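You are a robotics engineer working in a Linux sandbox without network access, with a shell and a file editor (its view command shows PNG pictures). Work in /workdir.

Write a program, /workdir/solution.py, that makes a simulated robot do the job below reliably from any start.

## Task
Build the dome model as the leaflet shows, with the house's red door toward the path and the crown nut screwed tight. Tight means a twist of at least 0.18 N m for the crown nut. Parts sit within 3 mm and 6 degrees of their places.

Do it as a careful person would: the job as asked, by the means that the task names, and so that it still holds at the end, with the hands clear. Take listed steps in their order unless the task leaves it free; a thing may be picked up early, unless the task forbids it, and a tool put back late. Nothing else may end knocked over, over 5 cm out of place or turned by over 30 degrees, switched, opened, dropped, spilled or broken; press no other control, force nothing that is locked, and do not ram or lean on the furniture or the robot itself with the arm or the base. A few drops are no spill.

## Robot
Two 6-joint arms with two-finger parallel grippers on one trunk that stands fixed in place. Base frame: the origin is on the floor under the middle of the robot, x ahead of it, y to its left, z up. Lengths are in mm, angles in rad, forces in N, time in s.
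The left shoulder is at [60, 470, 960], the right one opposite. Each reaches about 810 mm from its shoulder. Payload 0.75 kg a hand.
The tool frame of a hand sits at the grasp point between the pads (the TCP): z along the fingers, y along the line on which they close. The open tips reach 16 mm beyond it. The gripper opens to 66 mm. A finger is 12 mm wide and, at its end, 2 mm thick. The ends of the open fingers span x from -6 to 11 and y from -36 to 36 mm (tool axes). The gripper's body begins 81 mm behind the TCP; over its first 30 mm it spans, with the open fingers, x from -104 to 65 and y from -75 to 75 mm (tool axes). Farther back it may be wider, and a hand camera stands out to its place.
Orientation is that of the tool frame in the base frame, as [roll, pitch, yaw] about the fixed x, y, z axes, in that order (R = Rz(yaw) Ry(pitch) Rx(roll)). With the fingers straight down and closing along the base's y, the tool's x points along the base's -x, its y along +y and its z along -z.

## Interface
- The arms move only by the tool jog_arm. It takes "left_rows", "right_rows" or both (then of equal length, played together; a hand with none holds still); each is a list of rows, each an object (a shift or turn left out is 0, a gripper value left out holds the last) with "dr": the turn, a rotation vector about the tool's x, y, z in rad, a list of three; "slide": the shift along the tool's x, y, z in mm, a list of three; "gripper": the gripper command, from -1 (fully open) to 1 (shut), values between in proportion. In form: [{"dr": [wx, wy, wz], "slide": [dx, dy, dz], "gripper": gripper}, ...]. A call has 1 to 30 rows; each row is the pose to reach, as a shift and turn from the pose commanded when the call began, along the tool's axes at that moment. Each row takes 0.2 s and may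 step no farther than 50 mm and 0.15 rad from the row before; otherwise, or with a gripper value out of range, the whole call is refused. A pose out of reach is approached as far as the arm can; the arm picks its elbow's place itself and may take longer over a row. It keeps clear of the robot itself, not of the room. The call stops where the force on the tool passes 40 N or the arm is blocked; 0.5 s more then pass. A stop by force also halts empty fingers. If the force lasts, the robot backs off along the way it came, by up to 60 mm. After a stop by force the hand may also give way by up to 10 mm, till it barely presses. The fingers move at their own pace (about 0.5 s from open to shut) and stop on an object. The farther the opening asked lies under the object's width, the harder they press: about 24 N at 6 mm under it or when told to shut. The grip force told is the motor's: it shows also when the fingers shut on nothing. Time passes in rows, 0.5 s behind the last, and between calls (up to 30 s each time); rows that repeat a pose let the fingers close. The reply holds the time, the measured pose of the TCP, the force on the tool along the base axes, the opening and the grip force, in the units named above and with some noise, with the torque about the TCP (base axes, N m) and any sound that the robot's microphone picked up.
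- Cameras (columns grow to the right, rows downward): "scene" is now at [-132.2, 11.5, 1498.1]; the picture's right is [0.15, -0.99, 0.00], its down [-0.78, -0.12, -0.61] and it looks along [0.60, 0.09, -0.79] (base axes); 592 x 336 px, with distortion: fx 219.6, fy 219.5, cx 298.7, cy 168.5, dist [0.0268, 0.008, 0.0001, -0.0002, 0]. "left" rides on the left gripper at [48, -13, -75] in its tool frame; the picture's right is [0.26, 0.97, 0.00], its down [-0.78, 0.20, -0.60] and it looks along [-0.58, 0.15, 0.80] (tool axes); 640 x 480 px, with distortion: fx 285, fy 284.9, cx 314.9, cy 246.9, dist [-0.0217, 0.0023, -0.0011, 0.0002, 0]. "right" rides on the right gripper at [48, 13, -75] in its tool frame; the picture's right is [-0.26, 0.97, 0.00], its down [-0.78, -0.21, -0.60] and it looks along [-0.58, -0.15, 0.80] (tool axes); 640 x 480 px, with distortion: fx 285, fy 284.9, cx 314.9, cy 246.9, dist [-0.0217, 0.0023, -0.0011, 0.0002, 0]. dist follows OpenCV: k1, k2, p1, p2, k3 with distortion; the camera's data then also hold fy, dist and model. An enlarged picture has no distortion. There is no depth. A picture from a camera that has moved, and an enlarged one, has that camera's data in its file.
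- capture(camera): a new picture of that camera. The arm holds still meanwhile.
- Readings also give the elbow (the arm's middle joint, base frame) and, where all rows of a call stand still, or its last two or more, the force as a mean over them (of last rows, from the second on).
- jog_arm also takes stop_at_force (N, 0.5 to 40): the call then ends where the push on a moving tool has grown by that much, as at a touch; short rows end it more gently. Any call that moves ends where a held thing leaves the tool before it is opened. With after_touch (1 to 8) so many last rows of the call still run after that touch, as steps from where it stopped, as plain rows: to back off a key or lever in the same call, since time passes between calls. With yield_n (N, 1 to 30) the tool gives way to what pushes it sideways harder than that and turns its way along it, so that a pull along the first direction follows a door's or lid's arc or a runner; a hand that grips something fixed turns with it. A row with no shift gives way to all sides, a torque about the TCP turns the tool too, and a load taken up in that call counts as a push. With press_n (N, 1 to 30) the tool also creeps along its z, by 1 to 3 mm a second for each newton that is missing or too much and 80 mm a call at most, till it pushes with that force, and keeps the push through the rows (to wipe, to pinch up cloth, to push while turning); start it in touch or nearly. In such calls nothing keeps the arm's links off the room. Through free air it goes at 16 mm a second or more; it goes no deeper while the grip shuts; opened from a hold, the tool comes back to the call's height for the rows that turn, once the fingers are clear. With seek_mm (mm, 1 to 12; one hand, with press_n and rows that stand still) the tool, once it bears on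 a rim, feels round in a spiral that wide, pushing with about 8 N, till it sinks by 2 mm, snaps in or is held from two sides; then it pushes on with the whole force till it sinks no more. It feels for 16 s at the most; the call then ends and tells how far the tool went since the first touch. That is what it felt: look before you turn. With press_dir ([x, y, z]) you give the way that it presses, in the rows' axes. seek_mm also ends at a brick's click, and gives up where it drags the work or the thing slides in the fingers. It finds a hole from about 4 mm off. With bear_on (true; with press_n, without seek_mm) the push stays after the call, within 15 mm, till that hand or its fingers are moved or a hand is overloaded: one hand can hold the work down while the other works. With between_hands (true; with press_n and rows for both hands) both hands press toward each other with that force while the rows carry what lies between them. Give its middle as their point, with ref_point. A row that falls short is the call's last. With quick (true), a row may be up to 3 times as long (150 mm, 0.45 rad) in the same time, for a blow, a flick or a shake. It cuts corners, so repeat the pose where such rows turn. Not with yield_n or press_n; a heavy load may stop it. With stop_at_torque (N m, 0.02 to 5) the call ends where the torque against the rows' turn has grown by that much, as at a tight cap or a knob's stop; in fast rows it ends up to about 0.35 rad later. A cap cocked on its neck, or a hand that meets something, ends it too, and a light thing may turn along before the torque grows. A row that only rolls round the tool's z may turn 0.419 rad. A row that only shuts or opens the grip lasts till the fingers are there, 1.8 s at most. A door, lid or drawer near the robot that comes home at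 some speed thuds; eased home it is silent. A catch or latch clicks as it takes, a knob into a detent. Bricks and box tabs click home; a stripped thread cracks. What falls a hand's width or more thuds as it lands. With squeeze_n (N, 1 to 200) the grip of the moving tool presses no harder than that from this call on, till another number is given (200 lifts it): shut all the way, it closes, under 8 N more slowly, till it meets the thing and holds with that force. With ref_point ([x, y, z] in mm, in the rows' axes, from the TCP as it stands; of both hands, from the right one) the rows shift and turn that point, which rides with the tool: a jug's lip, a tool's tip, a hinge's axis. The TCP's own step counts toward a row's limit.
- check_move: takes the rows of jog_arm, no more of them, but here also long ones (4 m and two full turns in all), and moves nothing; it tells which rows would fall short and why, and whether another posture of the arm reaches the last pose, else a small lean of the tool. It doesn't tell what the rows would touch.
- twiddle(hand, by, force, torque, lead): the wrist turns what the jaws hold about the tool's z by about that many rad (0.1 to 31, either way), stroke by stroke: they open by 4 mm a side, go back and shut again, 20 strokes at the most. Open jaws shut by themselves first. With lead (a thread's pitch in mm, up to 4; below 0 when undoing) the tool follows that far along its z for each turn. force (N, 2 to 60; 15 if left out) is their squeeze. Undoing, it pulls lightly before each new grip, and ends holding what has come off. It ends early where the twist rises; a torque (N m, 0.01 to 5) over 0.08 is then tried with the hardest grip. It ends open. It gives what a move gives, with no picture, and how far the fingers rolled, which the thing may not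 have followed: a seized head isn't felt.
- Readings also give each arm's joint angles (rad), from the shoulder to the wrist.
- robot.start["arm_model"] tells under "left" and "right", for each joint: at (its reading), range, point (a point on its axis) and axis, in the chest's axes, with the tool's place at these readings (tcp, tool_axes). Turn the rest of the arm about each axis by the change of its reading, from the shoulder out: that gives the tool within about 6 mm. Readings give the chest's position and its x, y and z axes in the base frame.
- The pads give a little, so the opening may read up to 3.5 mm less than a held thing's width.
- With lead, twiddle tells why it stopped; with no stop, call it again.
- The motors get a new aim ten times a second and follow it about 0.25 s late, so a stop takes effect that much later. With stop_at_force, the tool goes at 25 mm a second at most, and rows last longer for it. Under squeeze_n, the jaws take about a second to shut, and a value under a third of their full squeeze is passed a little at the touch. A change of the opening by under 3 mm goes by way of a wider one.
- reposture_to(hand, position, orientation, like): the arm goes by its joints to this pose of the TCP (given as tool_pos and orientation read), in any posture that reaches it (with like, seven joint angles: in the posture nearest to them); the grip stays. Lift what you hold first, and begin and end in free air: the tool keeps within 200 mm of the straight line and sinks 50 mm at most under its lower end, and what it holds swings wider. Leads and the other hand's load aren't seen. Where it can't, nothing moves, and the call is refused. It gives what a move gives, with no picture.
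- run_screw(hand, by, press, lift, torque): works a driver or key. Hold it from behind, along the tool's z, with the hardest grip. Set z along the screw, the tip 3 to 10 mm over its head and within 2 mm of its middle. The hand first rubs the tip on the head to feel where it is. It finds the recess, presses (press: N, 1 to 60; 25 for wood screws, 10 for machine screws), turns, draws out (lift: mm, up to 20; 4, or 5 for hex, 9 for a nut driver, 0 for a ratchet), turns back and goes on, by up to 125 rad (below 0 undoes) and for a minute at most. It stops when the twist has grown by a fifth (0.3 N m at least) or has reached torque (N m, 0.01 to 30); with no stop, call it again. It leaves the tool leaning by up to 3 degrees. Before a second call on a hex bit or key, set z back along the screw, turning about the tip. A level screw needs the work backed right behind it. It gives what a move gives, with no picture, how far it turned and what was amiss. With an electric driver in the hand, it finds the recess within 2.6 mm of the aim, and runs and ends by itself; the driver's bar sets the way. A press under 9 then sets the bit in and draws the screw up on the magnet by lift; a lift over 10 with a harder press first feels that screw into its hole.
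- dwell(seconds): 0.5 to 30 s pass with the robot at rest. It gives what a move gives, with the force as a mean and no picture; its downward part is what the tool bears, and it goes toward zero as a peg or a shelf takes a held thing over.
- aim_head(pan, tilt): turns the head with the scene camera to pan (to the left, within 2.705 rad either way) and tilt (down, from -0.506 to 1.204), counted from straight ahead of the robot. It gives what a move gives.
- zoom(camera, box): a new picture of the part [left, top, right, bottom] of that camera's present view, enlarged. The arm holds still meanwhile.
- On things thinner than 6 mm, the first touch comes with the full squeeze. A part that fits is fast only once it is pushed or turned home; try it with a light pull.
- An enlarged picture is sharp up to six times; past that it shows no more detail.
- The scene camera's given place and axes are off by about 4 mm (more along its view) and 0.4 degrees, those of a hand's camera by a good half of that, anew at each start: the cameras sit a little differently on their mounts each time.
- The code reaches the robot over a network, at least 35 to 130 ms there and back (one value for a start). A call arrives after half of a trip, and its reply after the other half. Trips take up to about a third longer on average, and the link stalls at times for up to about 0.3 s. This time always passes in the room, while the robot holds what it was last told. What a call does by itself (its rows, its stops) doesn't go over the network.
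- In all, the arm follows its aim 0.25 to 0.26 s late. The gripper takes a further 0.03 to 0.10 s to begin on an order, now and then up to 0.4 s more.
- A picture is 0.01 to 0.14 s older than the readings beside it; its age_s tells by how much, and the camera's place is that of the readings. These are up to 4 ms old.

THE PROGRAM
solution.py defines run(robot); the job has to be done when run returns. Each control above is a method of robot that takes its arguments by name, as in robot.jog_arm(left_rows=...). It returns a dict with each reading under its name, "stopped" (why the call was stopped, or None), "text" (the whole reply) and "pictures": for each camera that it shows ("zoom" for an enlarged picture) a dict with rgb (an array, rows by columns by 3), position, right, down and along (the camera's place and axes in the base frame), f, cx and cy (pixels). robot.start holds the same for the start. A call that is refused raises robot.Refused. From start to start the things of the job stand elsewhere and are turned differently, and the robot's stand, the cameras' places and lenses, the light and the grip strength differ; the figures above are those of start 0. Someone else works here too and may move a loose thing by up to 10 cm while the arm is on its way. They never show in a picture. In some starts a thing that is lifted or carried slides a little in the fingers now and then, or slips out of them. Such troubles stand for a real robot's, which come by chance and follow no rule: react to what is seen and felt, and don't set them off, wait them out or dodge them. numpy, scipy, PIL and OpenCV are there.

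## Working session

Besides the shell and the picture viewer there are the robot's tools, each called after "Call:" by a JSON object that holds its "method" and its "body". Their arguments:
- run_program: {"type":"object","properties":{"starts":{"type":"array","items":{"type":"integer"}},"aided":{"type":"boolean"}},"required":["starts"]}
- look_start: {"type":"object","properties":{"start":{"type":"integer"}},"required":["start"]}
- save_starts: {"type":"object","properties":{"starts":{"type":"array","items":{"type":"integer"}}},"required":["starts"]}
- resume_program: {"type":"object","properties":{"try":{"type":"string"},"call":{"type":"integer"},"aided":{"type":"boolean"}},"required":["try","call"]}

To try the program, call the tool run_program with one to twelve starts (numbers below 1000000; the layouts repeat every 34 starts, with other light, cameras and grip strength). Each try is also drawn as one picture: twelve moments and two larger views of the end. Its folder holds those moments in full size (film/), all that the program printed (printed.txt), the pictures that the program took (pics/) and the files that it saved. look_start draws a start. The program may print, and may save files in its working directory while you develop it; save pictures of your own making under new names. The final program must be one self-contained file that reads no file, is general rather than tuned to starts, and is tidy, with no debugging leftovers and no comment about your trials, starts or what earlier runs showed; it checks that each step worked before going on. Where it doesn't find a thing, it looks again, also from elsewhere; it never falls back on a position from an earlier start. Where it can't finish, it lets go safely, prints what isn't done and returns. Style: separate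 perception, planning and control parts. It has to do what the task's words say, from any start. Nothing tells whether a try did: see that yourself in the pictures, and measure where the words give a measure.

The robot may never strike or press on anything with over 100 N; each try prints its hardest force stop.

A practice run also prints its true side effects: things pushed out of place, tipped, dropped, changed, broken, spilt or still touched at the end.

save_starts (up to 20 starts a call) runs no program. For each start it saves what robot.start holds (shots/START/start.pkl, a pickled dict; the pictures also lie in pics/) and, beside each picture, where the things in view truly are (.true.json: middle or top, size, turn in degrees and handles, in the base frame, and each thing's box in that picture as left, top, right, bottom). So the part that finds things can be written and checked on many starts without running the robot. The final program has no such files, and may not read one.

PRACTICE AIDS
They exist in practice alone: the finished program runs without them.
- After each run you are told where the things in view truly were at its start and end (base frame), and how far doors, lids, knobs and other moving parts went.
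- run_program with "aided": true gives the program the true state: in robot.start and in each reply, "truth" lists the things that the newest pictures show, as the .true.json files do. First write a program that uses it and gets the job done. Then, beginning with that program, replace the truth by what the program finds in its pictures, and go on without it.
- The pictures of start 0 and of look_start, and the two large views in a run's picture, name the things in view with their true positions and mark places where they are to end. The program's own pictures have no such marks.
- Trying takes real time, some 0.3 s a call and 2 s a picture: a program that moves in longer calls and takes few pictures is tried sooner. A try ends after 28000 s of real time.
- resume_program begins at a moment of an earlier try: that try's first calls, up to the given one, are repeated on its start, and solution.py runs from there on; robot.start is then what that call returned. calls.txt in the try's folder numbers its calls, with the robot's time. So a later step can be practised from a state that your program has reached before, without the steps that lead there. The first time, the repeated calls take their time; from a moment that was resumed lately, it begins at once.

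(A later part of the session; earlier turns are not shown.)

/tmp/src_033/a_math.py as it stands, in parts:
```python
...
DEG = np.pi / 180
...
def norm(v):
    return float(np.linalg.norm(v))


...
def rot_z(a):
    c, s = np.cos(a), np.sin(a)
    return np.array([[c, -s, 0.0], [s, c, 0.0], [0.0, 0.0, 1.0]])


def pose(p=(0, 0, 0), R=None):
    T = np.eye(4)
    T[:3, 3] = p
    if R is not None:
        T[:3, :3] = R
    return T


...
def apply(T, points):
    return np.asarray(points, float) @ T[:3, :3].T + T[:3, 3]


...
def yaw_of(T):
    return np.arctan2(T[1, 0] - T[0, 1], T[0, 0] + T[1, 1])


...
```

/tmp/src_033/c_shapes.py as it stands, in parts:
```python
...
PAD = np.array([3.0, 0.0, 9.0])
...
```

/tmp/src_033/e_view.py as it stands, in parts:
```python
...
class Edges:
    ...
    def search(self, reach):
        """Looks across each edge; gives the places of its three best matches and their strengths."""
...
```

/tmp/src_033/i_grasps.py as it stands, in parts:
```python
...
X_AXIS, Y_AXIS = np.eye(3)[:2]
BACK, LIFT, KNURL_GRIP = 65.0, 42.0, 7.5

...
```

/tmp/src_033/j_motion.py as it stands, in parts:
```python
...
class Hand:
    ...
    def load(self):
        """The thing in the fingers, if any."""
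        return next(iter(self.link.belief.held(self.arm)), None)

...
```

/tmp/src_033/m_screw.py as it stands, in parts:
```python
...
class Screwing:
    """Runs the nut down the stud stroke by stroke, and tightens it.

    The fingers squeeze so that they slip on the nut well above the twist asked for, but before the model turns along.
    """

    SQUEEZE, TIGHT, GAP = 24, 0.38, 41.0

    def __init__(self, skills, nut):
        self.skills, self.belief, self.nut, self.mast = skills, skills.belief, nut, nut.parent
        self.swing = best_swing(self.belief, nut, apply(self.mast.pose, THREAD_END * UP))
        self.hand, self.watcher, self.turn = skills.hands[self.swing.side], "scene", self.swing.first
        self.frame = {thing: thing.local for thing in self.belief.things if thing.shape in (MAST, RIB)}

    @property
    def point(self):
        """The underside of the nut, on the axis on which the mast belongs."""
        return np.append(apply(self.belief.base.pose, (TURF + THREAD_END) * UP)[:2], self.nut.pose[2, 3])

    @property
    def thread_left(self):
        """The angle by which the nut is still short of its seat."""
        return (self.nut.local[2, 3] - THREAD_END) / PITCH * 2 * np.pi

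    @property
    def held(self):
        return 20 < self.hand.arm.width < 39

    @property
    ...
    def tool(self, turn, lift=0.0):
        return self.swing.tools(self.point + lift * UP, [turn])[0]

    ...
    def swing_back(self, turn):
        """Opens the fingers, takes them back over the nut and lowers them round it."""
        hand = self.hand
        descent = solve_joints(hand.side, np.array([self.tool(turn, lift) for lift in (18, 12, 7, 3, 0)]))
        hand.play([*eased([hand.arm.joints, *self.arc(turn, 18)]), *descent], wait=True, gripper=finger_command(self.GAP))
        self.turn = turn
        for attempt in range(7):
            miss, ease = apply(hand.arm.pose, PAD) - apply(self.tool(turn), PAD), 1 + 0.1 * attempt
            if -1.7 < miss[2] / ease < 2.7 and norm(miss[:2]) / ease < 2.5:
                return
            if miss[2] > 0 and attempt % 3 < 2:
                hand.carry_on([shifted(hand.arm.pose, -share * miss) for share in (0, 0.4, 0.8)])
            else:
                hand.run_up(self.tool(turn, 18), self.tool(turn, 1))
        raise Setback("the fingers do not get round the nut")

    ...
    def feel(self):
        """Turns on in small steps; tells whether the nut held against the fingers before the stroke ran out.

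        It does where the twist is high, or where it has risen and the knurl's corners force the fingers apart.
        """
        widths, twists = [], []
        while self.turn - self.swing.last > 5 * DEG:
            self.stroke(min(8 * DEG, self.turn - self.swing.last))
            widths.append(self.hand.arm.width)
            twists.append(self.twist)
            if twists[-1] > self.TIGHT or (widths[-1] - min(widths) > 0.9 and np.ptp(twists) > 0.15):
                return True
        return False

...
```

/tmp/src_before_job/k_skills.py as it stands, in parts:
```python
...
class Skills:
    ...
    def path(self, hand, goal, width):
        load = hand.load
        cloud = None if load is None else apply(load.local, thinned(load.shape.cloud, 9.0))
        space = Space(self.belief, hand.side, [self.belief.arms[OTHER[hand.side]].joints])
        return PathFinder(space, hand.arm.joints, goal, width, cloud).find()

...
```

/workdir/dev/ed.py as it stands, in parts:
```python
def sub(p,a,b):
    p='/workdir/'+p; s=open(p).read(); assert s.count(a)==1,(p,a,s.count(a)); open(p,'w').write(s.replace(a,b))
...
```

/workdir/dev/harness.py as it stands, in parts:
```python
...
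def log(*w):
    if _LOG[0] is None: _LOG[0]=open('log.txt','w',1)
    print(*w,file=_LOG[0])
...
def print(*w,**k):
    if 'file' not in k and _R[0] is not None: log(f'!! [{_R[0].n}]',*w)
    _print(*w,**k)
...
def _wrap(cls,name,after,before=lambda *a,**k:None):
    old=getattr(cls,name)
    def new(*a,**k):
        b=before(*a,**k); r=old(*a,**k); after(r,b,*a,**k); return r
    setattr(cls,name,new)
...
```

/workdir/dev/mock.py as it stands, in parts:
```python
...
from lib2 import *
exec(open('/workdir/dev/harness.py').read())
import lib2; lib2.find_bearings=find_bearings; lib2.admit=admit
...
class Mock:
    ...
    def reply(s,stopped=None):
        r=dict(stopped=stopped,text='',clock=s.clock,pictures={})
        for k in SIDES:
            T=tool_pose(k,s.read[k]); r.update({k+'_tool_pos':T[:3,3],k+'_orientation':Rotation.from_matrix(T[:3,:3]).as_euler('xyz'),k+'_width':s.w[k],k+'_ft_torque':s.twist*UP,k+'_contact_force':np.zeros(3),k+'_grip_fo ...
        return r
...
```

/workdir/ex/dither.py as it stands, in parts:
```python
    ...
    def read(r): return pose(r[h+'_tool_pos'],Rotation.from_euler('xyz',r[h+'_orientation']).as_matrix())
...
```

```bash
cd /workdir; cat > /tmp/t7.py <<'E'
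import re,glob,numpy as np
for d in sorted(glob.glob('/workdir/runs/03[23]_start*')):
    L=open(d+'/log.txt').read()
    if 'swing' not in L: continue
    groups=[];cur=[];z=144
    for l in L.split('\n'):
        m=re.search(r'stroke (\d+) to (\d+) twist (\S+) w (\S+) (\S+) \[(.*)\]',l)
        if m: cur.append((int(m[1]),float(m[3]),float(m[4]),np.linalg.norm([float(x) for x in m[6].split()][:2])))
        elif cur and re.search('look|Setback',l): groups.append(cur); cur=[]
    free=[g[0][1] for g in groups if len(g)==1 and g[0][0]>8]
    print(d[-11:],re.search(r'swing (\w+ \S+)',L)[1][:11],'free twist %.2f..%.2f'%(min(free),max(free)))
    fs=[g for g in groups if any(s[0]<=8 for s in g)]
    for g in fs[-3:]: print('      ',' '.join('%.2f/%.1f/%.0f'%s[1:] for s in g[-9:]))
E
python3 /tmp/t7.py
```

```text
/032_start0 left -45.0 free twist -0.21..0.07
       -0.06/25.2/1 -0.02/25.2/1 -0.14/25.2/1 -0.12/25.2/1 -0.04/25.3/2 -0.06/25.3/1 0.09/25.1/2 -0.02/24.2/2 -0.14/23.6/3
       0.05/25.2/1 0.07/25.0/1 -0.12/24.0/1 -0.01/23.6/1 0.07/23.6/1 0.28/23.8/1 0.27/24.6/0
       0.25/24.1/0 0.14/25.0/1 0.13/25.2/1 -0.04/25.1/1
032_start15 right -40.0 free twist -0.10..0.07
       -0.09/23.5/1 -0.17/23.5/1 -0.13/23.5/2 -0.02/23.5/1 0.09/23.5/1 -0.09/23.5/1 0.02/23.5/1 -0.03/23.5/1 0.08/23.5/2
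       -0.01/25.2/1 -0.01/25.2/1 -0.01/25.2/1 0.03/25.2/2 -0.03/25.0/2 -0.12/24.0/1 0.09/23.5/2 0.30/24.2/1 0.15/25.0/2
       0.18/25.2/1 0.11/25.0/2 -0.17/24.2/2 0.17/23.8/2 0.27/24.5/2 0.10/25.2/1
032_start16 left -29.99 free twist -0.04..0.17
       -0.00/25.2/1 -0.02/25.2/1 -0.03/25.2/0 0.00/25.2/1 0.13/25.2/1 0.06/25.2/1 0.19/25.2/0 0.19/25.2/0 -0.07/24.8/1
       0.19/24.1/1 0.28/24.8/0 0.16/25.2/0 0.02/25.2/1
       0.31/23.5/1 0.35/23.8/0 0.26/24.5/1 0.27/25.2/1 0.08/25.2/1
032_start17 right -35.0 free twist -0.10..0.07
       -0.06/23.7/2 -0.07/23.7/1 -0.06/23.7/1 -0.04/23.7/1 0.01/23.7/1 -0.06/23.7/1 -0.01/23.7/1 0.00/23.7/2
       -0.14/24.2/2 0.01/23.7/2 0.00/23.4/0 0.06/23.4/1 0.21/23.7/0 0.15/23.9/0 0.24/23.9/1 0.26/23.9/1 0.28/24.4/2
       -0.07/23.9/2 0.30/23.7/2 0.27/24.2/2 0.21/25.0/3
032_start19 right 0.0 free twist 0.02..0.10
       0.22/25.1/1 0.14/25.3/0 0.07/24.9/0 -0.06/23.8/1 0.35/23.5/1 0.33/24.4/2 0.24/25.1/4
       0.25/24.9/0 0.21/25.3/1 0.08/25.1/2 -0.04/24.2/2 0.22/23.5/3 0.35/24.0/2 0.30/24.6/3
       0.27/24.6/1 0.18/25.3/0 0.15/25.3/0 0.02/24.6/1 0.08/23.5/1 0.34/23.8/2 0.27/24.6/3
/032_start2 left 0.0 free twist 0.01..0.09
       0.04/25.1/1 0.08/25.1/1 0.03/25.1/1
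       0.07/23.8/1 0.07/23.8/1 0.02/23.4/1 0.04/23.4/2 0.10/23.4/2 0.28/23.4/2 0.29/23.4/1 0.34/24.1/2 0.29/24.4/2
       0.14/25.4/2 0.02/25.1/2 -0.11/23.8/2 0.26/23.8/1 0.28/24.4/2 0.22/24.8/3
/032_start4 right -40.0 free twist -0.17..-0.02
       -0.05/23.7/1 -0.05/23.7/1 -0.09/23.7/1 -0.08/23.7/1 -0.12/23.7/1 -0.06/23.7/1 -0.01/23.7/0 -0.07/23.7/1 -0.00/23.7/1
       0.04/23.7/0 -0.02/23.7/0 0.00/23.7/1 0.00/23.7/0 -0.07/23.7/0 -0.02/23.7/1 0.02/23.5/1 0.20/23.7/1 0.18/24.6/1
       0.23/25.3/1 0.02/25.3/1 0.03/24.8/1 -0.02/23.8/1 0.17/23.8/1 0.18/24.6/1 0.08/25.3/1
032_start40 left -45.0 free twist -0.09..0.01
       -0.09/24.6/3 -0.10/24.4/3 -0.14/24.4/3 -0.06/24.3/2 -0.09/24.1/3 -0.05/23.5/3 -0.07/23.5/3 0.01/23.5/3 0.00/23.5/3
       -0.01/24.6/1 -0.02/23.7/2 -0.02/23.7/2 0.26/23.7/2 0.24/24.1/2 0.32/24.7/3
       0.22/25.2/2 0.10/25.4/2 0.10/24.8/3 -0.07/24.1/3 0.18/23.7/4 0.14/24.7/4
032_start42 left 0.0 free twist -0.01..0.03
       0.01/25.2/0 -0.01/25.2/1 0.08/25.2/1 0.02/25.2/1 0.06/24.8/1 0.16/24.8/1 0.18/25.2/1 0.14/25.2/1 0.06/24.8/1
       0.22/23.8/1 0.29/23.8/1 0.28/24.8/1 0.18/25.2/1 0.13/25.2/1
       -0.05/23.8/0 0.32/23.8/0 0.34/24.5/0 0.27/24.8/1
032_start44 left 0.0 free twist 0.01..0.05
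       0.08/25.2/1 0.09/25.2/2 0.09/25.2/1 0.13/25.2/1 0.14/25.2/1 0.06/25.2/3 -0.05/23.8/3 0.21/23.4/2 0.18/23.4/2
       0.15/25.2/1 0.04/25.2/1 -0.07/24.1/1 0.18/23.8/1 0.30/23.8/1 0.28/24.1/0 0.25/24.8/0
       0.28/24.5/0 0.19/25.2/1 0.16/25.2/1 0.05/24.8/1 -0.04/23.8/1 0.31/23.8/1 0.30/24.5/1 0.20/25.2/1
032_start45 left -45.0 free twist -0.14..0.03
       0.02/24.8/2 0.05/24.8/2 -0.08/24.8/1 -0.04/24.0/1 -0.01/23.6/2 -0.00/23.6/1 0.02/23.6/1 0.21/24.0/1 0.22/24.4/2
       -0.02/24.8/1 -0.06/23.6/0 0.24/24.0/0 0.19/24.8/1
       -0.07/24.8/1 -0.15/24.0/2 0.17/23.6/2 0.27/24.4/3 0.14/24.8/4
/033_start0 left -45.0 free twist -0.18..0.05
       0.05/23.6/1 -0.05/23.6/0 -0.08/23.6/0 -0.14/23.6/0 0.07/23.6/1 -0.19/23.5/0 -0.01/23.5/1 0.07/23.5/0
       0.01/24.7/1 -0.01/23.8/0 0.13/23.6/1 0.17/23.9/1 0.18/24.8/1
       0.11/25.2/1 0.01/25.0/1 -0.16/23.9/1 0.17/23.6/1 0.19/24.4/1 0.12/25.1/1
033_start15 right -40.0 free twist -0.14..0.08
       -0.11/25.2/2 -0.16/25.2/1 -0.06/25.2/1 -0.08/25.2/1 -0.13/25.2/1 0.00/25.2/1 0.09/25.2/1 0.24/25.5/1 0.09/25.0/2
       0.15/34.5/1 0.19/25.0/2 0.17/25.2/2 0.11/25.2/2 -0.04/24.5/2 -0.11/23.8/3 0.05/23.5/3 0.22/24.5/3
       -0.02/23.5/1 0.32/24.0/3 0.25/24.5/3
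033_start17 right -35.0 free twist -0.18..0.03
       -0.10/23.7/2 -0.05/23.7/2 -0.09/23.7/2 -0.02/23.7/1 -0.05/23.7/1 0.12/23.7/1 0.14/23.7/1 0.33/23.7/1 0.34/24.4/2
       0.02/23.9/1 0.25/23.7/1 0.15/24.4/2 0.13/25.2/2
       -0.05/23.9/1 0.13/23.4/1 0.23/24.2/1 0.15/25.0/1
033_start18 right -25.0 free twist -0.05..0.07
       0.02/25.2/1 0.02/25.2/1 -0.03/24.8/1 0.00/24.8/1 0.03/24.8/1 0.05/24.8/1 0.24/25.2/1 0.18/25.2/1 0.08/25.2/1
       0.29/23.8/1 0.29/24.5/2 0.18/25.2/2 0.10/25.2/2
       0.22/23.4/0 0.26/24.5/0 0.18/25.2/2 0.13/25.2/2 0.03/24.8/3
033_start35 right -45.0 free twist -0.16..0.03
       0.05/23.7/1 0.02/23.7/2 -0.01/23.7/1 -0.10/23.7/2 -0.08/23.7/2 -0.14/23.7/1 -0.17/23.7/1 -0.03/23.7/1 -0.06/23.7/1
       0.02/25.3/1 0.02/25.3/1 0.04/25.3/2 0.01/25.2/2 -0.05/24.4/2 0.05/23.7/0 0.18/23.9/1 0.14/24.8/0
       0.10/23.7/1 0.19/24.2/2 0.17/25.1/2 0.18/25.3/2 -0.06/25.1/3
033_start37 right -45.0 free twist -0.19..0.11
       -0.03/25.3/1 -0.06/25.3/2 -0.06/25.3/1 -0.09/25.3/1 -0.07/25.3/2 -0.12/25.3/1 0.01/25.3/1 -0.01/25.3/1 0.00/25.3/1
       0.18/23.6/2 0.09/23.6/2 0.06/23.6/2 0.15/23.8/1 0.08/24.5/2 0.13/25.2/1 -0.01/25.3/1
       0.07/25.3/1 0.07/25.3/2 -0.01/24.8/2 -0.06/24.0/1 0.10/23.8/2 0.11/24.7/3 0.02/25.2/1
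033_start39 left -45.0 free twist -0.09..0.02
       -0.06/23.6/1 -0.10/23.6/1 -0.07/23.6/1 0.01/23.6/1 -0.05/23.6/1 -0.04/23.6/1 0.04/23.6/1 -0.03/23.6/1 -0.09/23.6/1
       -0.07/24.7/2 -0.16/23.7/2 -0.09/23.7/1 -0.15/23.6/2 -0.05/23.6/2 0.03/23.6/2 0.01/23.6/2 0.26/23.8/3 0.33/24.6/3
       0.32/23.8/1 0.25/24.6/0 0.17/25.2/1 0.08/25.3/1
033_start41 left -45.0 free twist -0.14..-0.00
       -0.04/24.7/1 -0.01/24.7/2 -0.01/24.7/2 0.13/24.7/1 -0.01/24.7/1 0.03/24.7/1 0.20/24.8/2 0.20/25.2/2
       0.32/23.8/1 0.16/24.7/1 0.27/25.4/1
       0.14/23.6/2 0.32/24.5/2 0.17/25.0/1
033_start47 right -40.0 free twist -0.12..0.05
       -0.07/25.2/2 -0.07/25.2/2 -0.03/25.2/1 -0.12/25.2/1 -0.03/25.2/1 -0.03/25.2/2 -0.02/25.2/2 -0.02/25.2/2 0.01/25.2/2
       -0.08/23.7/2 -0.07/23.7/2 -0.12/23.7/2 -0.04/23.7/2 -0.03/23.4/2 -0.00/23.4/3 0.22/23.7/3 0.26/24.0/3 0.31/24.9/3
       0.35/23.7/1 0.30/24.6/1 0.20/25.2/1
033_start48 left -40.0 free twist -0.11..0.13
       -0.11/24.8/0 -0.09/24.8/1 -0.09/24.7/1 -0.07/24.7/1 0.02/24.7/1 -0.04/24.7/1 -0.01/24.7/1 0.05/24.7/1 0.06/24.7/1
       0.07/25.2/1 0.04/25.0/2 0.02/25.0/2 0.02/24.5/1 -0.11/23.6/1 0.03/23.6/1 0.14/23.6/1 0.33/23.9/2 0.32/24.8/1
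       0.28/25.0/2 0.21/25.4/1 0.17/25.0/2 -0.02/24.1/2 0.20/23.6/1 0.28/24.5/2 0.15/25.0/2
033_start52 right -40.0 free twist -0.06..0.05
       0.36/23.6/1 0.33/24.3/2 0.28/25.1/2 0.07/24.3/3 0.12/23.6/3 0.09/23.2/5 0.04/22.0/7
       0.30/23.6/1 0.30/24.3/2 0.17/25.1/3 0.11/25.5/3
       0.22/23.6/1 0.30/24.3/2 0.19/25.1/2 0.13/25.5/2
033_start53 right 0.0 free twist 0.01..0.06
       0.04/25.3/1 0.01/25.3/1 0.05/25.3/1 0.05/25.3/1 0.11/25.3/2 0.06/25.3/2 0.16/25.3/1 0.12/25.3/2 -0.05/24.6/2
       0.31/24.2/1 0.26/25.1/0 0.14/25.3/1
       0.31/23.8/1 0.39/24.0/1
```

```bash
cd /workdir; cat > /tmp/e4.py <<'E'
import sys; sys.path.insert(0,'/workdir/dev')
from ed import *
sub('src/i_grasps.py','65.0, 42.0, 7.5','65.0, 42.0, 9.0')
sub('src/m_screw.py','''    @property
    def twist(self):''','''    @property
    def miss(self):
        """How far the pads are from where they should be."""
        return apply(self.hand.arm.pose, PAD) - apply(self.tool(self.turn), PAD)

    @property
    def twist(self):''')
sub('src/m_screw.py','''            miss, ease = apply(hand.arm.pose, PAD) - apply(self.tool(turn), PAD), 1 + 0.1 * attempt
            if -1.7 < miss[2] / ease < 2.7 and''','''            miss, ease = self.miss, 1 + 0.1 * attempt
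            if -1.3 < miss[2] / ease < 2.4 and''')
sub('src/m_screw.py','''        while self.turn - self.swing.last > 5 * DEG:''','''        while self.turn - self.swing.last > 5 * DEG and norm(self.miss[:2]) < 4.5:''')
sub('src/m_screw.py','widths, twists = [], []','widths, twists = [], [self.IDLE]')
sub('src/m_screw.py','(widths[-1] - min(widths) > 0.9 and np.ptp','(0.9 < widths[-1] - min(widths) < 4 and np.ptp')
sub('src/m_screw.py','SQUEEZE, TIGHT, GAP = 24, 0.38, 41.0','SQUEEZE, IDLE, TIGHT, GAP = 24, 0.06, 0.38, 41.0')
E
python3 /tmp/e4.py; python3 -c "
import json;d=json.load(open('shots/3/pics/000_scene.true.json'));print([t for t in d['things'] if 'nut' in t['name']],d.keys())"; grep -n "checkpoint.*screw" runs/033_start{37,52,17}/log.txt; ls ex | tail -5; cat ex/$(ls -t ex | head -1) | head -30
```

```text
[{'name': 'crown nut', 'centre': [416.0, -402.0, 748.0], 'size': [38.0, 38.0, 16.0], 'yaw': -17.0, 'tilt': 0, 'foot_top_z': [740.0, 756.0], 'box': [416, 197, 427, 206]}] dict_keys(['time_s', 'things'])
runs/033_start37/log.txt:458:== checkpoint 622 screw
runs/033_start37/log.txt:584:== checkpoint 827 screw
runs/033_start52/log.txt:414:== checkpoint 536 screw
runs/033_start52/log.txt:519:== checkpoint 699 screw
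runs/033_start52/log.txt:543:== checkpoint 732 screw
runs/033_start52/log.txt:568:== checkpoint 764 screw
runs/033_start17/log.txt:459:== checkpoint 608 screw
runs/033_start17/log.txt:509:== checkpoint 708 screw
runs/033_start17/log.txt:587:== checkpoint 828 screw
e3.py
e4.py
e5.py
e5c.py
mosaic.py
import pickle
def run(robot):
    start=robot.start; reply=robot.dwell(seconds=1.5)
    fresh=dict(reply,pictures=dict(start['pictures'],**{s:robot.capture(camera=s)['pictures'][s] for s in SIDES}))
    lenses={k:Picture(v).balance() for k,v in fresh['pictures'].items()}
    B=Belief(fresh,lenses); L=Link(robot,B,fresh)
    for s in SIDES:
        h=Hand(L,s); h.regain_aim(); h.play(eased([h.arm.joints,h.arm.joints-0.1*np.eye(6)[1],rest_joints(s)]))
    whole=robot.zoom(camera='scene',box=[0,0,592,336])['pictures']['zoom']
    m=Search(B,'scene',Picture(whole).balance()).turf_middle(); print(m)
    lens=lenses['scene']; px=lens.project(apply(inv(B.cameras['scene'].pose),[m+(x,y,z) for x in(-260,200) for y in(-640,640) for z in(-20,130)]))
    lo,hi=np.maximum(px.min(0),0),np.minimum(px.max(0),lens.size)
    tiles=[]
    for y in np.arange(lo[1],hi[1],52):
        for x in np.arange(lo[0],hi[0],94):
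            x,y=int(min(x,592-99)),int(min(y,336-56))
            tiles.append(([x,y,x+99,y+56],robot.zoom(camera='scene',box=[x,y,x+99,y+56])['pictures']['zoom']))
    pickle.dump((fresh,{k:v for k,v in L.reply.items() if k!='pictures'},whole,tiles),open('mosaic.pkl','wb')); print(len(tiles))
```

```bash
cd /workdir; python3 - <<'E'
import sys; sys.path.insert(0,'/workdir/dev')
from ed import *
sub('src/m_screw.py','widths, twists = [], [self.IDLE]','widths, twists = [], []')
sub('src/m_screw.py','''            if twists[-1] > self.TIGHT or (0.9 < widths[-1] - min(widths) < 4 and np.ptp(twists) > 0.15):
''','''            risen = max(twists) - min(*twists, self.IDLE) > 0.15
            if twists[-1] > self.TIGHT or (risen and 0.9 < widths[-1] - min(widths) < 4):
''')
E
cat > ex/truenut.py <<'E'
def _true(r,b,s,*a):
    tr=s.skills.link.reply.get('truth'); tr=tr['things'] if isinstance(tr,dict) else tr or []
    d={t['name']:t for t in tr}
    if 'crown nut' in d and 'dome mast' in d: log('      TRUE nut',d['crown nut']['yaw'],'mast',d['dome mast']['yaw'],'rel %.1f'%((d['crown nut']['yaw']-d['dome mast']['yaw'])%360),'z',d['crown nut']['foot_top_z'],'hand %.1f'%(yaw_of(s.hand.arm.pose@pose(R=rot_z(np.pi/2)))/DEG))
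for _k in('stroke','grip','step_back'): _wrap(Screwing,_k,_true)
E
echo "CK='/workdir/runs/033_start37/ck_622.pkl'" > ex/ck.py; dev/mk.sh dev/harness.py ex/truenut.py ex/ck.py
```

```text
3327 solution.py
```

Call:
{"method": "resume_program", "body": {"try": "runs/033_start37", "call": 622, "aided": true}}

```text
start 37: the program ran to its end; ended at 1527 s after 185 calls; force stops 0; side effects: none; picture: runs/034_start37/film.png
truly, at the start (base frame, mm): plywood rib middle [645.0, 400.0, 818.0], turned -180.0 degrees; plywood rib middle [645.0, 363.0, 818.0], turned -180.0 degrees; plywood rib middle [645.0, 326.0, 818.0], turned -180.0 degrees; plywood rib middle [645.0, 289.0, 818.0], turned -180.0 degrees; plywood rib middle [645.0, 252.0, 818.0], turned -180.0 degrees; plywood rib middle [645.0, 215.0, 818.0], turned -180.0 degrees; model tree middle [545.0, 293.0, 770.0], turned 172.0 degrees; model tree middle [549.0, 194.0, 770.0], turned -164.0 degrees; dome mast middle [636.0, 521.0, 816.0], turned 146.0 degrees; model house middle [486.0, -495.0, 756.0], turned 4.0 degrees; house roof middle [414.0, -268.0, 753.0], turned 119.0 degrees; pink hoop middle [588.0, -303.0, 746.0], turned -90.0 degrees; crown nut middle [416.0, -402.0, 748.0], turned -17.0 degrees; round turf base middle [570.0, 0.0, 761.0], turned -90.0 degrees
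truly, at the end (base frame, mm): plywood rib middle [512.0, 35.0, 827.0], turned 150.0 degrees; plywood rib middle [511.0, -33.0, 827.0], turned -151.0 degrees; plywood rib middle [571.0, 67.0, 827.0], turned 89.0 degrees; plywood rib middle [568.0, -68.0, 827.0], turned -90.0 degrees; plywood rib middle [629.0, 32.0, 827.0], turned 30.0 degrees; plywood rib middle [628.0, -35.0, 827.0], turned -30.0 degrees; model tree middle [604.0, 55.0, 788.0], turned 123.0 degrees; model tree middle [602.0, -57.0, 788.0], turned 148.0 degrees; dome mast middle [570.0, 0.0, 834.0], turned 146.0 degrees; model house middle [508.0, 1.0, 774.0], turned -91.0 degrees; house roof middle [509.0, 1.0, 796.0], turned 89.0 degrees; pink hoop middle [570.0, -1.0, 850.0], turned -42.0 degrees; crown nut middle [570.0, 0.0, 904.0], turned -111.0 degrees
The model is built and the crown nut is tight.
```

```bash
cd /workdir; grep -E "stroke|TRUE" runs/034_start37/log.txt | tail -70; cat src/m_screw.py
```

```text
      TRUE nut 140.0 mast 149.0 rel 351.0 z [898.0, 914.0] hand 165.3
   [733] stroke 70 to 365 twist -0.11 w 23.6 21.4 [-1.79  1.38 -2.33]
      TRUE nut 72.0 mast 147.0 rel 285.0 z [897.0, 914.0] hand 95.5
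      TRUE nut 74.0 mast 149.0 rel 285.0 z [897.0, 914.0] hand 165.5
   [737] stroke 70 to 365 twist -0.08 w 25.3 19.5 [-1.92  0.97 -2.82]
      TRUE nut 4.0 mast 148.0 rel 216.0 z [897.0, 914.0] hand 94.9
      TRUE nut 7.0 mast 151.0 rel 216.0 z [897.0, 913.0] hand 165.8
   [741] stroke 70 to 365 twist -0.12 w 23.6 22.2 [-1.79  0.83 -2.76]
      TRUE nut -62.0 mast 146.0 rel 152.0 z [897.0, 913.0] hand 94.7
      TRUE nut -62.0 mast 147.0 rel 151.0 z [897.0, 913.0] hand 165.1
   [745] stroke 70 to 365 twist -0.20 w 25.3 19.4 [-0.97  1.2  -0.33]
      TRUE nut -132.0 mast 146.0 rel 82.0 z [897.0, 913.0] hand 95.0
      TRUE nut -128.0 mast 150.0 rel 82.0 z [897.0, 913.0] hand 165.7
   [749] stroke 70 to 365 twist -0.02 w 23.6 19.8 [-1.81  1.44 -2.73]
      TRUE nut 163.0 mast 146.0 rel 17.0 z [897.0, 913.0] hand 95.0
      TRUE nut 163.0 mast 147.0 rel 16.0 z [897.0, 913.0] hand 165.6
   [753] stroke 70 to 365 twist -0.02 w 25.3 20.1 [-1.09  1.14 -2.52]
      TRUE nut 94.0 mast 146.0 rel 308.0 z [897.0, 913.0] hand 94.8
      TRUE nut 97.0 mast 150.0 rel 307.0 z [897.0, 913.0] hand 165.9
   [757] stroke 70 to 365 twist -0.15 w 23.6 21.2 [-2.1   1.34 -2.6 ]
      TRUE nut 28.0 mast 146.0 rel 242.0 z [896.0, 913.0] hand 95.6
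      TRUE nut 29.0 mast 147.0 rel 242.0 z [896.0, 913.0] hand 165.4
   [762] stroke 64 to 371 twist -0.15 w 25.3 19.6 [-1.48  1.01 -2.46]
      TRUE nut -35.0 mast 146.0 rel 179.0 z [896.0, 912.0] hand 100.9
   [763] stroke 6 to 365 twist -0.03 w 25.3 20.3 [-1.12  1.53 -2.58]
      TRUE nut -41.0 mast 147.0 rel 172.0 z [896.0, 912.0] hand 94.6
      TRUE nut -39.0 mast 149.0 rel 172.0 z [896.0, 912.0] hand 165.4
   [767] stroke 8 to 427 twist 0.02 w 23.8 20.0 [-0.38 -0.28 -1.39]
      TRUE nut -46.0 mast 146.0 rel 168.0 z [896.0, 912.0] hand 157.1
   [768] stroke 8 to 419 twist 0.06 w 23.6 19.3 [-0.71 -0.46 -1.2 ]
      TRUE nut -54.0 mast 146.0 rel 160.0 z [896.0, 912.0] hand 148.8
   [769] stroke 8 to 411 twist -0.04 w 23.6 18.5 [-1.2  -0.78 -1.38]
      TRUE nut -62.0 mast 146.0 rel 152.0 z [896.0, 912.0] hand 140.6
   [770] stroke 8 to 403 twist -0.07 w 23.6 19.4 [-1.02 -0.25 -1.57]
      TRUE nut -70.0 mast 146.0 rel 144.0 z [896.0, 912.0] hand 133.1
   [771] stroke 8 to 395 twist -0.07 w 23.6 19.2 [-1.23 -0.23 -1.75]
      TRUE nut -78.0 mast 146.0 rel 136.0 z [896.0, 912.0] hand 125.4
   [772] stroke 8 to 387 twist -0.14 w 23.6 19.3 [-1.39  0.15 -1.8 ]
      TRUE nut -86.0 mast 146.0 rel 128.0 z [896.0, 912.0] hand 117.4
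   [773] stroke 8 to 379 twist -0.10 w 23.6 19.1 [-1.16  0.29 -2.  ]
      TRUE nut -94.0 mast 146.0 rel 120.0 z [896.0, 912.0] hand 109.2
   [774] stroke 8 to 371 twist 0.04 w 23.6 18.8 [-1.25  0.39 -2.16]
      TRUE nut -100.0 mast 145.0 rel 115.0 z [896.0, 912.0] hand 100.4
   [775] stroke 6 to 365 twist 0.21 w 23.6 19.7 [-0.83  0.69 -2.34]
      TRUE nut -104.0 mast 145.0 rel 111.0 z [896.0, 912.0] hand 93.5
      TRUE nut -102.0 mast 147.0 rel 111.0 z [896.0, 912.0] hand 165.2
   [779] stroke 8 to 427 twist 0.11 w 25.0 18.9 [-0.9   0.14 -1.57]
      TRUE nut -102.0 mast 146.0 rel 112.0 z [896.0, 913.0] hand 157.0
   [780] stroke 8 to 419 twist -0.08 w 24.0 17.8 [-1.41 -0.52 -1.58]
      TRUE nut -101.0 mast 147.0 rel 112.0 z [896.0, 913.0] hand 148.7
   [781] stroke 8 to 411 twist 0.23 w 23.6 19.5 [-1.5   0.   -1.88]
      TRUE nut -104.0 mast 146.0 rel 110.0 z [896.0, 913.0] hand 140.2
   [782] stroke 8 to 403 twist 0.23 w 24.1 20.6 [-1.71 -0.64 -1.9 ]
      TRUE nut -107.0 mast 145.0 rel 108.0 z [896.0, 912.0] hand 131.9
   [783] stroke 8 to 395 twist 0.16 w 25.0 20.9 [-1.31 -0.42 -2.29]
      TRUE nut -108.0 mast 145.0 rel 107.0 z [896.0, 912.0] hand 123.9
      TRUE nut -105.0 mast 147.0 rel 108.0 z [896.0, 912.0] hand 165.2
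   [787] stroke 8 to 427 twist 0.11 w 25.2 19.7 [-0.92 -1.06 -0.66]
      TRUE nut -107.0 mast 146.0 rel 107.0 z [896.0, 912.0] hand 156.2
   [788] stroke 8 to 419 twist -0.09 w 24.7 17.4 [-0.78 -0.62 -1.03]
      TRUE nut -106.0 mast 146.0 rel 108.0 z [896.0, 912.0] hand 148.9
   [789] stroke 8 to 411 twist 0.11 w 23.6 20.0 [-0.98 -0.29 -1.3 ]
      TRUE nut -106.0 mast 146.0 rel 108.0 z [896.0, 912.0] hand 140.5
   [790] stroke 8 to 403 twist 0.20 w 23.6 19.6 [-0.84 -0.03 -1.41]
      TRUE nut -110.0 mast 145.0 rel 105.0 z [896.0, 912.0] hand 131.7
   [791] stroke 8 to 395 twist 0.13 w 24.5 19.7 [-0.45 -0.09 -1.86]
      TRUE nut -113.0 mast 144.0 rel 103.0 z [896.0, 912.0] hand 123.2
   [792] stroke 8 to 387 twist 0.07 w 25.2 20.7 [-0.6  -0.42 -1.7 ]
      TRUE nut -113.0 mast 144.0 rel 103.0 z [896.0, 912.0] hand 115.6
      TRUE nut -111.0 mast 146.0 rel 103.0 z [896.0, 912.0] hand 118.0
# =============================================================================
# Control: screwing the nut tight
# =============================================================================

class Screwing:
    """Runs the nut down the stud stroke by stroke, and tightens it.

    The fingers squeeze so that they slip on the nut well above the twist asked for, but before the model turns along.
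    """

    SQUEEZE, IDLE, TIGHT, GAP = 24, 0.06, 0.38, 41.0

    def __init__(self, skills, nut):
        self.skills, self.belief, self.nut, self.mast = skills, skills.belief, nut, nut.parent
        self.swing = best_swing(self.belief, nut, apply(self.mast.pose, THREAD_END * UP))
        self.hand, self.watcher, self.turn = skills.hands[self.swing.side], "scene", self.swing.first
        self.frame = {thing: thing.local for thing in self.belief.things if thing.shape in (MAST, RIB)}

    @property
    def point(self):
        """The underside of the nut, on the axis on which the mast belongs."""
        return np.append(apply(self.belief.base.pose, (TURF + THREAD_END) * UP)[:2], self.nut.pose[2, 3])

    @property
    def thread_left(self):
        """The angle by which the nut is still short of its seat."""
        return (self.nut.local[2, 3] - THREAD_END) / PITCH * 2 * np.pi

    @property
    def held(self):
        return 20 < self.hand.arm.width < 39

    @property
    def miss(self):
        """How far the pads are from where they should be."""
        return apply(self.hand.arm.pose, PAD) - apply(self.tool(self.turn), PAD)

    @property
    def twist(self):
        """The twist on the nut, from the share of it that the last joint bears."""
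        torque = self.skills.link.reply[self.hand.side + "_ft_torque"]
        return -(self.hand.arm.pose[:3, 2] @ torque) / np.cos(self.swing.lean)

    def tool(self, turn, lift=0.0):
        return self.swing.tools(self.point + lift * UP, [turn])[0]

    def arc(self, end, lift=0.0):
        turns = np.linspace(self.turn, end, int(abs(end - self.turn) / (3 * DEG)) + 2)
        return solve_joints(self.hand.side, self.swing.tools(self.point + lift * UP, turns))

    def advance(self, depth):
        """Takes the nut to be so much farther down, as far as the thread allows."""
        height = self.nut.local[2, 3]
        self.nut.local = shifted(self.nut.local, UP * (np.clip(height - depth, THREAD_END, THREAD_START) - height))

    def measure(self, names):
        """Looks how far down the nut is."""
        belief = self.belief
        self.skills.jolted()
        belief.loosen(self.nut, spread((0.1, 0.1, 0.5), 0.1))
        for thing, local in self.frame.items():
            sigmas = spread((0.2, 0.2, 0.5), (0.7, 0.7, 3)) if thing is self.mast else spread(0.4, 0.8)
            belief.put(thing, belief.base, local, sigmas)
        dome = [thing for thing in belief.things if thing.shape in (BASE, MAST, RIB, HOOP, NUT)]
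        fits = [self.skills.eyes.look(name, dome, self.nut.middle, 110) for name in names]
        self.advance(0)
        return any(fit.saw(self.nut, 10) for fit in fits)

    def get_ready(self):
        skills, swing, hand = self.skills, self.swing, self.hand
        if swing.angle < 20 * DEG:
            raise Setback("no hand can turn the nut")
        tools = np.array([self.tool(turn) for turn in np.linspace(swing.last, swing.first, 5)])
        skills.make_room(hand.side, tools)
        skills.move(hand, solve_joints(hand.side, self.tool(swing.last, 35)), self.GAP)
        self.turn, side = swing.last, OTHER[hand.side]
        if skills.watch(side, apply(self.nut.pose, [2 * UP, 8 * UP]), lambda ways: 2 * ways[:, 2],
                        solve_joints(hand.side, tools), [self.nut, self.mast], elevations=(20, 33)):
            self.watcher = side
        else:
            skills.rest(side)
        for name in (self.watcher, hand.side):
            skills.eyes.look(name, self.belief.things)
        hand.glide(self.tool(self.turn, 18))
        if not self.measure([hand.side, self.watcher]):
            raise Setback("the nut does not show on the stud")

    def swing_back(self, turn):
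        """Opens the fingers, takes them back over the nut and lowers them round it."""
        hand = self.hand
        descent = solve_joints(hand.side, np.array([self.tool(turn, lift) for lift in (18, 12, 7, 3, 0)]))
        hand.play([*eased([hand.arm.joints, *self.arc(turn, 18)]), *descent], wait=True, gripper=finger_command(self.GAP))
        self.turn = turn
        for attempt in range(7):
            miss, ease = self.miss, 1 + 0.1 * attempt
            if -1.3 < miss[2] / ease < 2.4 and norm(miss[:2]) / ease < 2.5:
                return
            if miss[2] > 0 and attempt % 3 < 2:
                hand.carry_on([shifted(hand.arm.pose, -share * miss) for share in (0, 0.4, 0.8)])
            else:
                hand.run_up(self.tool(turn, 18), self.tool(turn, 1))
        raise Setback("the fingers do not get round the nut")

    def step_back(self, lift):
        """Lets go of the nut and looks at it with both cameras; tells whether it showed."""
        self.hand.set_fingers(self.GAP)
        self.hand.glide(self.tool(self.turn, lift), learn=False)
        return self.measure([self.watcher, self.hand.side])

    def grip(self, turn):
        for _ in range(3):
            self.swing_back(turn)
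            self.hand.set_fingers(0, squeeze=self.SQUEEZE)
            if self.held:
                return
            self.step_back(18)
        raise Setback("the fingers slide off the nut")

    def stroke(self, angle):
        """Turns the nut, bearing down lightly."""
        hand, rows = self.hand, eased(self.arc(self.turn - angle), 30)
        rows = np.concatenate([rows, rows[-1:], rows[-1:]])
        torques = np.array([levers(hand.side, q, self.point) @ (-2.5 * UP) for q in rows])
        self.turn -= angle
        hand.play(rows, learn=False, torques=torques)
        if not self.held:
            raise Setback("the fingers came off the nut")
        self.advance(angle * PITCH / (2 * np.pi))

    def feel(self):
        """Turns on in small steps; tells whether the nut held against the fingers before the stroke ran out.

        It does where the twist is high, or where it has risen and the knurl's corners force the fingers apart.
        """
        widths, twists = [], []
        while self.turn - self.swing.last > 5 * DEG and norm(self.miss[:2]) < 4.5:
            self.stroke(min(8 * DEG, self.turn - self.swing.last))
            widths.append(self.hand.arm.width)
            twists.append(self.twist)
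            risen = max(twists) - min(*twists, self.IDLE) > 0.15
            if twists[-1] > self.TIGHT or (risen and 0.9 < widths[-1] - min(widths) < 4):
                return True
        return False

    def run(self):
        """Ends when the nut has held against two grips and is seen on its seat."""
        self.get_ready()
        swing, felt = self.swing, 0
        for _ in range(int((self.thread_left + 4 * np.pi) / swing.angle) + 6):
            free = 0 if felt else min(self.thread_left - 0.6 * np.pi, swing.angle)
            self.grip(swing.first if free > 0 else min(swing.first, swing.last + 120 * DEG))
            if free > 10 * DEG:
                self.stroke(free)
            felt += self.feel()
            if felt == 2:
                break
            self.measure([self.watcher])
        if not (self.step_back(35) and self.thread_left < 1.4 * np.pi and felt == 2):
            raise Setback("the nut does not come tight on its seat")
```

```bash
cd /workdir; cat ex/truenut.py; cat dev/harness.py; cat dev/mk.sh; wc -l src/*.py; ls runs | tail -30
```

```text
def _true(r,b,s,*a):
    tr=s.skills.link.reply.get('truth'); tr=tr['things'] if isinstance(tr,dict) else tr or []
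    d={t['name']:t for t in tr}
    if 'crown nut' in d and 'dome mast' in d: log('      TRUE nut',d['crown nut']['yaw'],'mast',d['dome mast']['yaw'],'rel %.1f'%((d['crown nut']['yaw']-d['dome mast']['yaw'])%360),'z',d['crown nut']['foot_top_z'],'hand %.1f'%(yaw_of(s.hand.arm.pose@pose(R=rot_z(np.pi/2)))/DEG))
for _k in('stroke','grip','step_back'): _wrap(Screwing,_k,_true)
# ---- dev harness (not part of the final program)
import pickle as _pickle, glob as _glob, json as _json, os as _os, time as _time, traceback as _tb
np.set_printoptions(precision=2, suppress=True, linewidth=220)
NAMES={'plywood rib':RIB,'model tree':TREE,'dome mast':MAST,'model house':HOUSE,'house roof':ROOF,'pink hoop':HOOP,'crown nut':NUT}
OVERLAYS=CHECKPOINTS=True; CK=None; _LOG=[None]; _R=[None]
def log(*w):
    if _LOG[0] is None: _LOG[0]=open('log.txt','w',1)
    print(*w,file=_LOG[0])
_print=print
def print(*w,**k):
    if 'file' not in k and _R[0] is not None: log(f'!! [{_R[0].n}]',*w)
    _print(*w,**k)
class Logged:
    def __init__(s,robot,first=0): s.r=robot; s.start=robot.start; s.Refused=robot.Refused; s.n=first; s.f=open('calls.pkl','wb'); _R[0]=s
    def __getattr__(s,name):
        def f(**a):
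            t=_time.time(); r=getattr(s.r,name)(**a); s.n+=1
            _pickle.dump((s.n,name,a,{k:v for k,v in r.items() if k!='pictures'},_time.time()-t),s.f); s.f.flush()
            odd=[l for l in r.get('text','').split('\n') if 'sound' in l or 'heard' in l]
            if odd or r.get('stopped'): log(f'   [{s.n}] !',r.get('stopped'),*odd)
            return r
        return f
def _globals_by_id():
    d={}
    for k,v in list(globals().items()):
        if isinstance(v,Shape): d[id(v)]=('g',k); d[id(v.mesh)]=('m',k)
        elif isinstance(v,type) and v.__module__==Shape.__module__: d[id(v)]=('g',k)
    return d
def checkpoint(robot,state,tag):
    ids=_globals_by_id()
    class P(_pickle.Pickler):
        def persistent_id(s,o): return ('r',) if o is robot else ids.get(id(o))
    keep={k:(l.rgb,l.smooth) for k,l in state.eyes.lenses.items()}
    for l in state.eyes.lenses.values(): l.rgb=l.smooth=None
    if CHECKPOINTS:
        with open(f'ck_{robot.n}.pkl','wb') as f: P(f).dump(state)
    for k,l in state.eyes.lenses.items(): l.rgb,l.smooth=keep[k]
    log(f'== checkpoint {robot.n} {tag}')
def load_checkpoint(robot,path):
    class U(_pickle.Unpickler):
        def persistent_load(s,p): return robot if p[0]=='r' else globals()[p[1]] if p[0]=='g' else globals()[p[1]].mesh
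    robot.n=int(path.split('ck_')[-1][:-4]); return U(open(path,'rb')).load()
def _overlay(pic,cam,items,gamma=0.8):
    dr=Drawing(pic,cam,items); im=(255*(pic.rgb[:,:,::-1]/255.)**gamma).astype(np.uint8).copy()
    for m,T in items:
        e=Edges(dr,m,inv(cam)@T,spacing=5,most=5000)
        for p in e.pixel: cv2.circle(im,tuple(np.round(p*16).astype(int)),9,(255,255,0),-1,cv2.LINE_AA,4)
    return im
def tw(T): return to_twist(T)*np.r_[1,1,1,[1/DEG]*3]
def _wrap(cls,name,after,before=lambda *a,**k:None):
    old=getattr(cls,name)
    def new(*a,**k):
        b=before(*a,**k); r=old(*a,**k); after(r,b,*a,**k); return r
    setattr(cls,name,new)
def _after_look(f,b,s,name,things,point=None,radius=None):
    n=_R[0].n
    log(f'   [{n}] look {name}:',' '.join(f'{t.shape.name}:{m.quality:.2f}/{m.plain_count()}' for t,m in f.results.items()))
    _pickle.dump((n,name,f.camera_pose,[(t.shape.name,t.pose,f.results[t].quality if t in f.results else None) for t in s.belief.things],{k:(a.joints,a.width) for k,a in s.belief.arms.items()}),open('looks.pkl','ab'))
_wrap(Eyes,'look',_after_look)
def _show(tag): return lambda r,b,s,*a,**k: log(f'   [{_R[0].n}] {tag}',tw(s.offset),'stray %.1f'%s.place.stray(s.offset),r if r is not None else '')
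for _k in('line_up','enter','seat','rock','measure'): _wrap(Insertion,_k,_show(_k))
_wrap(Insertion,'release',lambda r,b,s: log('   placed',s.place.name,tw(s.place.offset(s.thing)),'misfit %.2f'%s.place.misfit(s.thing)))
_wrap(Skills,'see_load',lambda r,b,s,h,*a: log('   in hand',r,tw(pose(-PAD)@h.load.local@inv(b)@pose(PAD)),'w',h.arm.width),lambda s,h,*a:h.load and h.load.local)
_wrap(Skills,'close_on',lambda r,b,s,h,t,hold: log(f'   [{_R[0].n}] grip',h.arm.width,hold.width,s.link.reply[h.side+'_grip_force'],tw(t.local@hold.tool)))
for _k in('pick','onward'): _wrap(Router,_k,lambda r,b,s,*a: log(f'[{_R[0].n}] step',s.thing.shape.name,r.kind,'%.2f'%r.cost,*((r.hold.side,apply(r.hold.tool,PAD),r.hold.width) if r.hold else ()),'%.1fs'%(_time.time()-b)),lambda *a:_time.time())
_wrap(Screwing,'get_ready',lambda r,b,s: log('   swing',s.swing.side,s.swing.lean/DEG,s.swing.first/DEG,s.swing.last/DEG,s.watcher))
_wrap(Screwing,'stroke',lambda r,b,s,a: log(f'   [{_R[0].n}] stroke %.0f to %.0f twist %.2f w %.1f'%(a/DEG,s.turn/DEG,s.twist,s.hand.arm.width),s.skills.link.reply[s.hand.side+'_grip_force'],apply(s.hand.arm.pose,PAD)-apply(s.tool(s.turn),PAD)))
_wrap(Screwing,'measure',lambda r,b,s,a: log('   nut',r,s.nut.local[2,3].round(2),'mast',tw(s.mast.local)[:5],'base',tw(s.belief.base.local)[[0,1,5]]))
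_wrap(Job,'inspect',lambda r,b,s: log('   inspect',*['%s %.2f'%(p.name,p.misfit(t)) for p,t in b.items()]),lambda s:dict(s.filled))
_wrap(Job,'work',lambda *a:None,lambda s: checkpoint(_R[0],s,getattr(s.next_place(),'name','screw')))
_wrap(Job,'recover',lambda *a:None,lambda s: checkpoint(_R[0],s,'recover'))
_admit=admit
def admit(belief,name,picture,thing,guesses):
    r=_admit(belief,name,picture,thing,guesses); log(f'   [{_R[0].n}] admit {name}',thing.shape.name,r,np.array([g[0] for g in guesses]),*((thing.middle,thing.pose[2,:3],round(yaw_of(thing.pose)/DEG)) if r else ())); return r
_run=run
def run(robot):
    robot=Logged(robot)
    try:
        if CK:
            job=load_checkpoint(robot,CK); job.belief.take_readings(robot.start); job.begin=lambda:None
            if 'resumed' in globals(): resumed(job)
            del job.begin; Job.begin=lambda s:None; job.run(); job.finish()
        else: _run(robot)
    except Exception: log(_tb.format_exc()); raise
_bear=find_bearings
def find_bearings(belief,side,picture):
    r=_bear(belief,side,picture); P=belief.P; st=belief.snapshot(); f=Fit(belief,side,picture).run(belief.things); belief.P=P; belief.restore(st)
    log(f'   [{_R[0].n}] bearings {side}',r,belief.arms[side].errors[0]/DEG,' '.join(f'{t.shape.name}:{m.quality:.2f}/{m.plain_count()}' for t,m in f.results.items())); return r
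#!/bin/bash
# usage: mk.sh experiment.py  -> solution.py = src + experiment
cd /workdir; python3 - "$@" <<'P'
import sys,glob
parts=[open(f).read().rstrip('\n')+'\n' for f in sorted(glob.glob('src/*.py'))+sys.argv[1:]]
open('solution.py','w').write('\n\n'.join(parts))
P
python3 -m py_compile solution.py && wc -l solution.py
   136 src/a_math.py
   127 src/b_mesh.py
   156 src/c_shapes.py
    82 src/d_arm.py
   257 src/e_view.py
   435 src/f_belief.py
   225 src/g_find.py
    93 src/h_places.py
   213 src/h_space.py
   359 src/i_grasps.py
    47 src/i_swing.py
    45 src/i_views.py
   206 src/j_motion.py
   170 src/k_skills.py
   125 src/l_insert.py
   159 src/m_screw.py
   174 src/n_survey.py
   186 src/o_job.py
  3195 total
031_start5
031_start6
031_start7
031_start8
031_start9
032_start0
032_start15
032_start16
032_start17
032_start18
032_start19
032_start2
032_start4
032_start40
032_start42
032_start44
032_start45
033_start0
033_start15
033_start17
033_start18
033_start35
033_start37
033_start39
033_start41
033_start47
033_start48
033_start52
033_start53
034_start37
```

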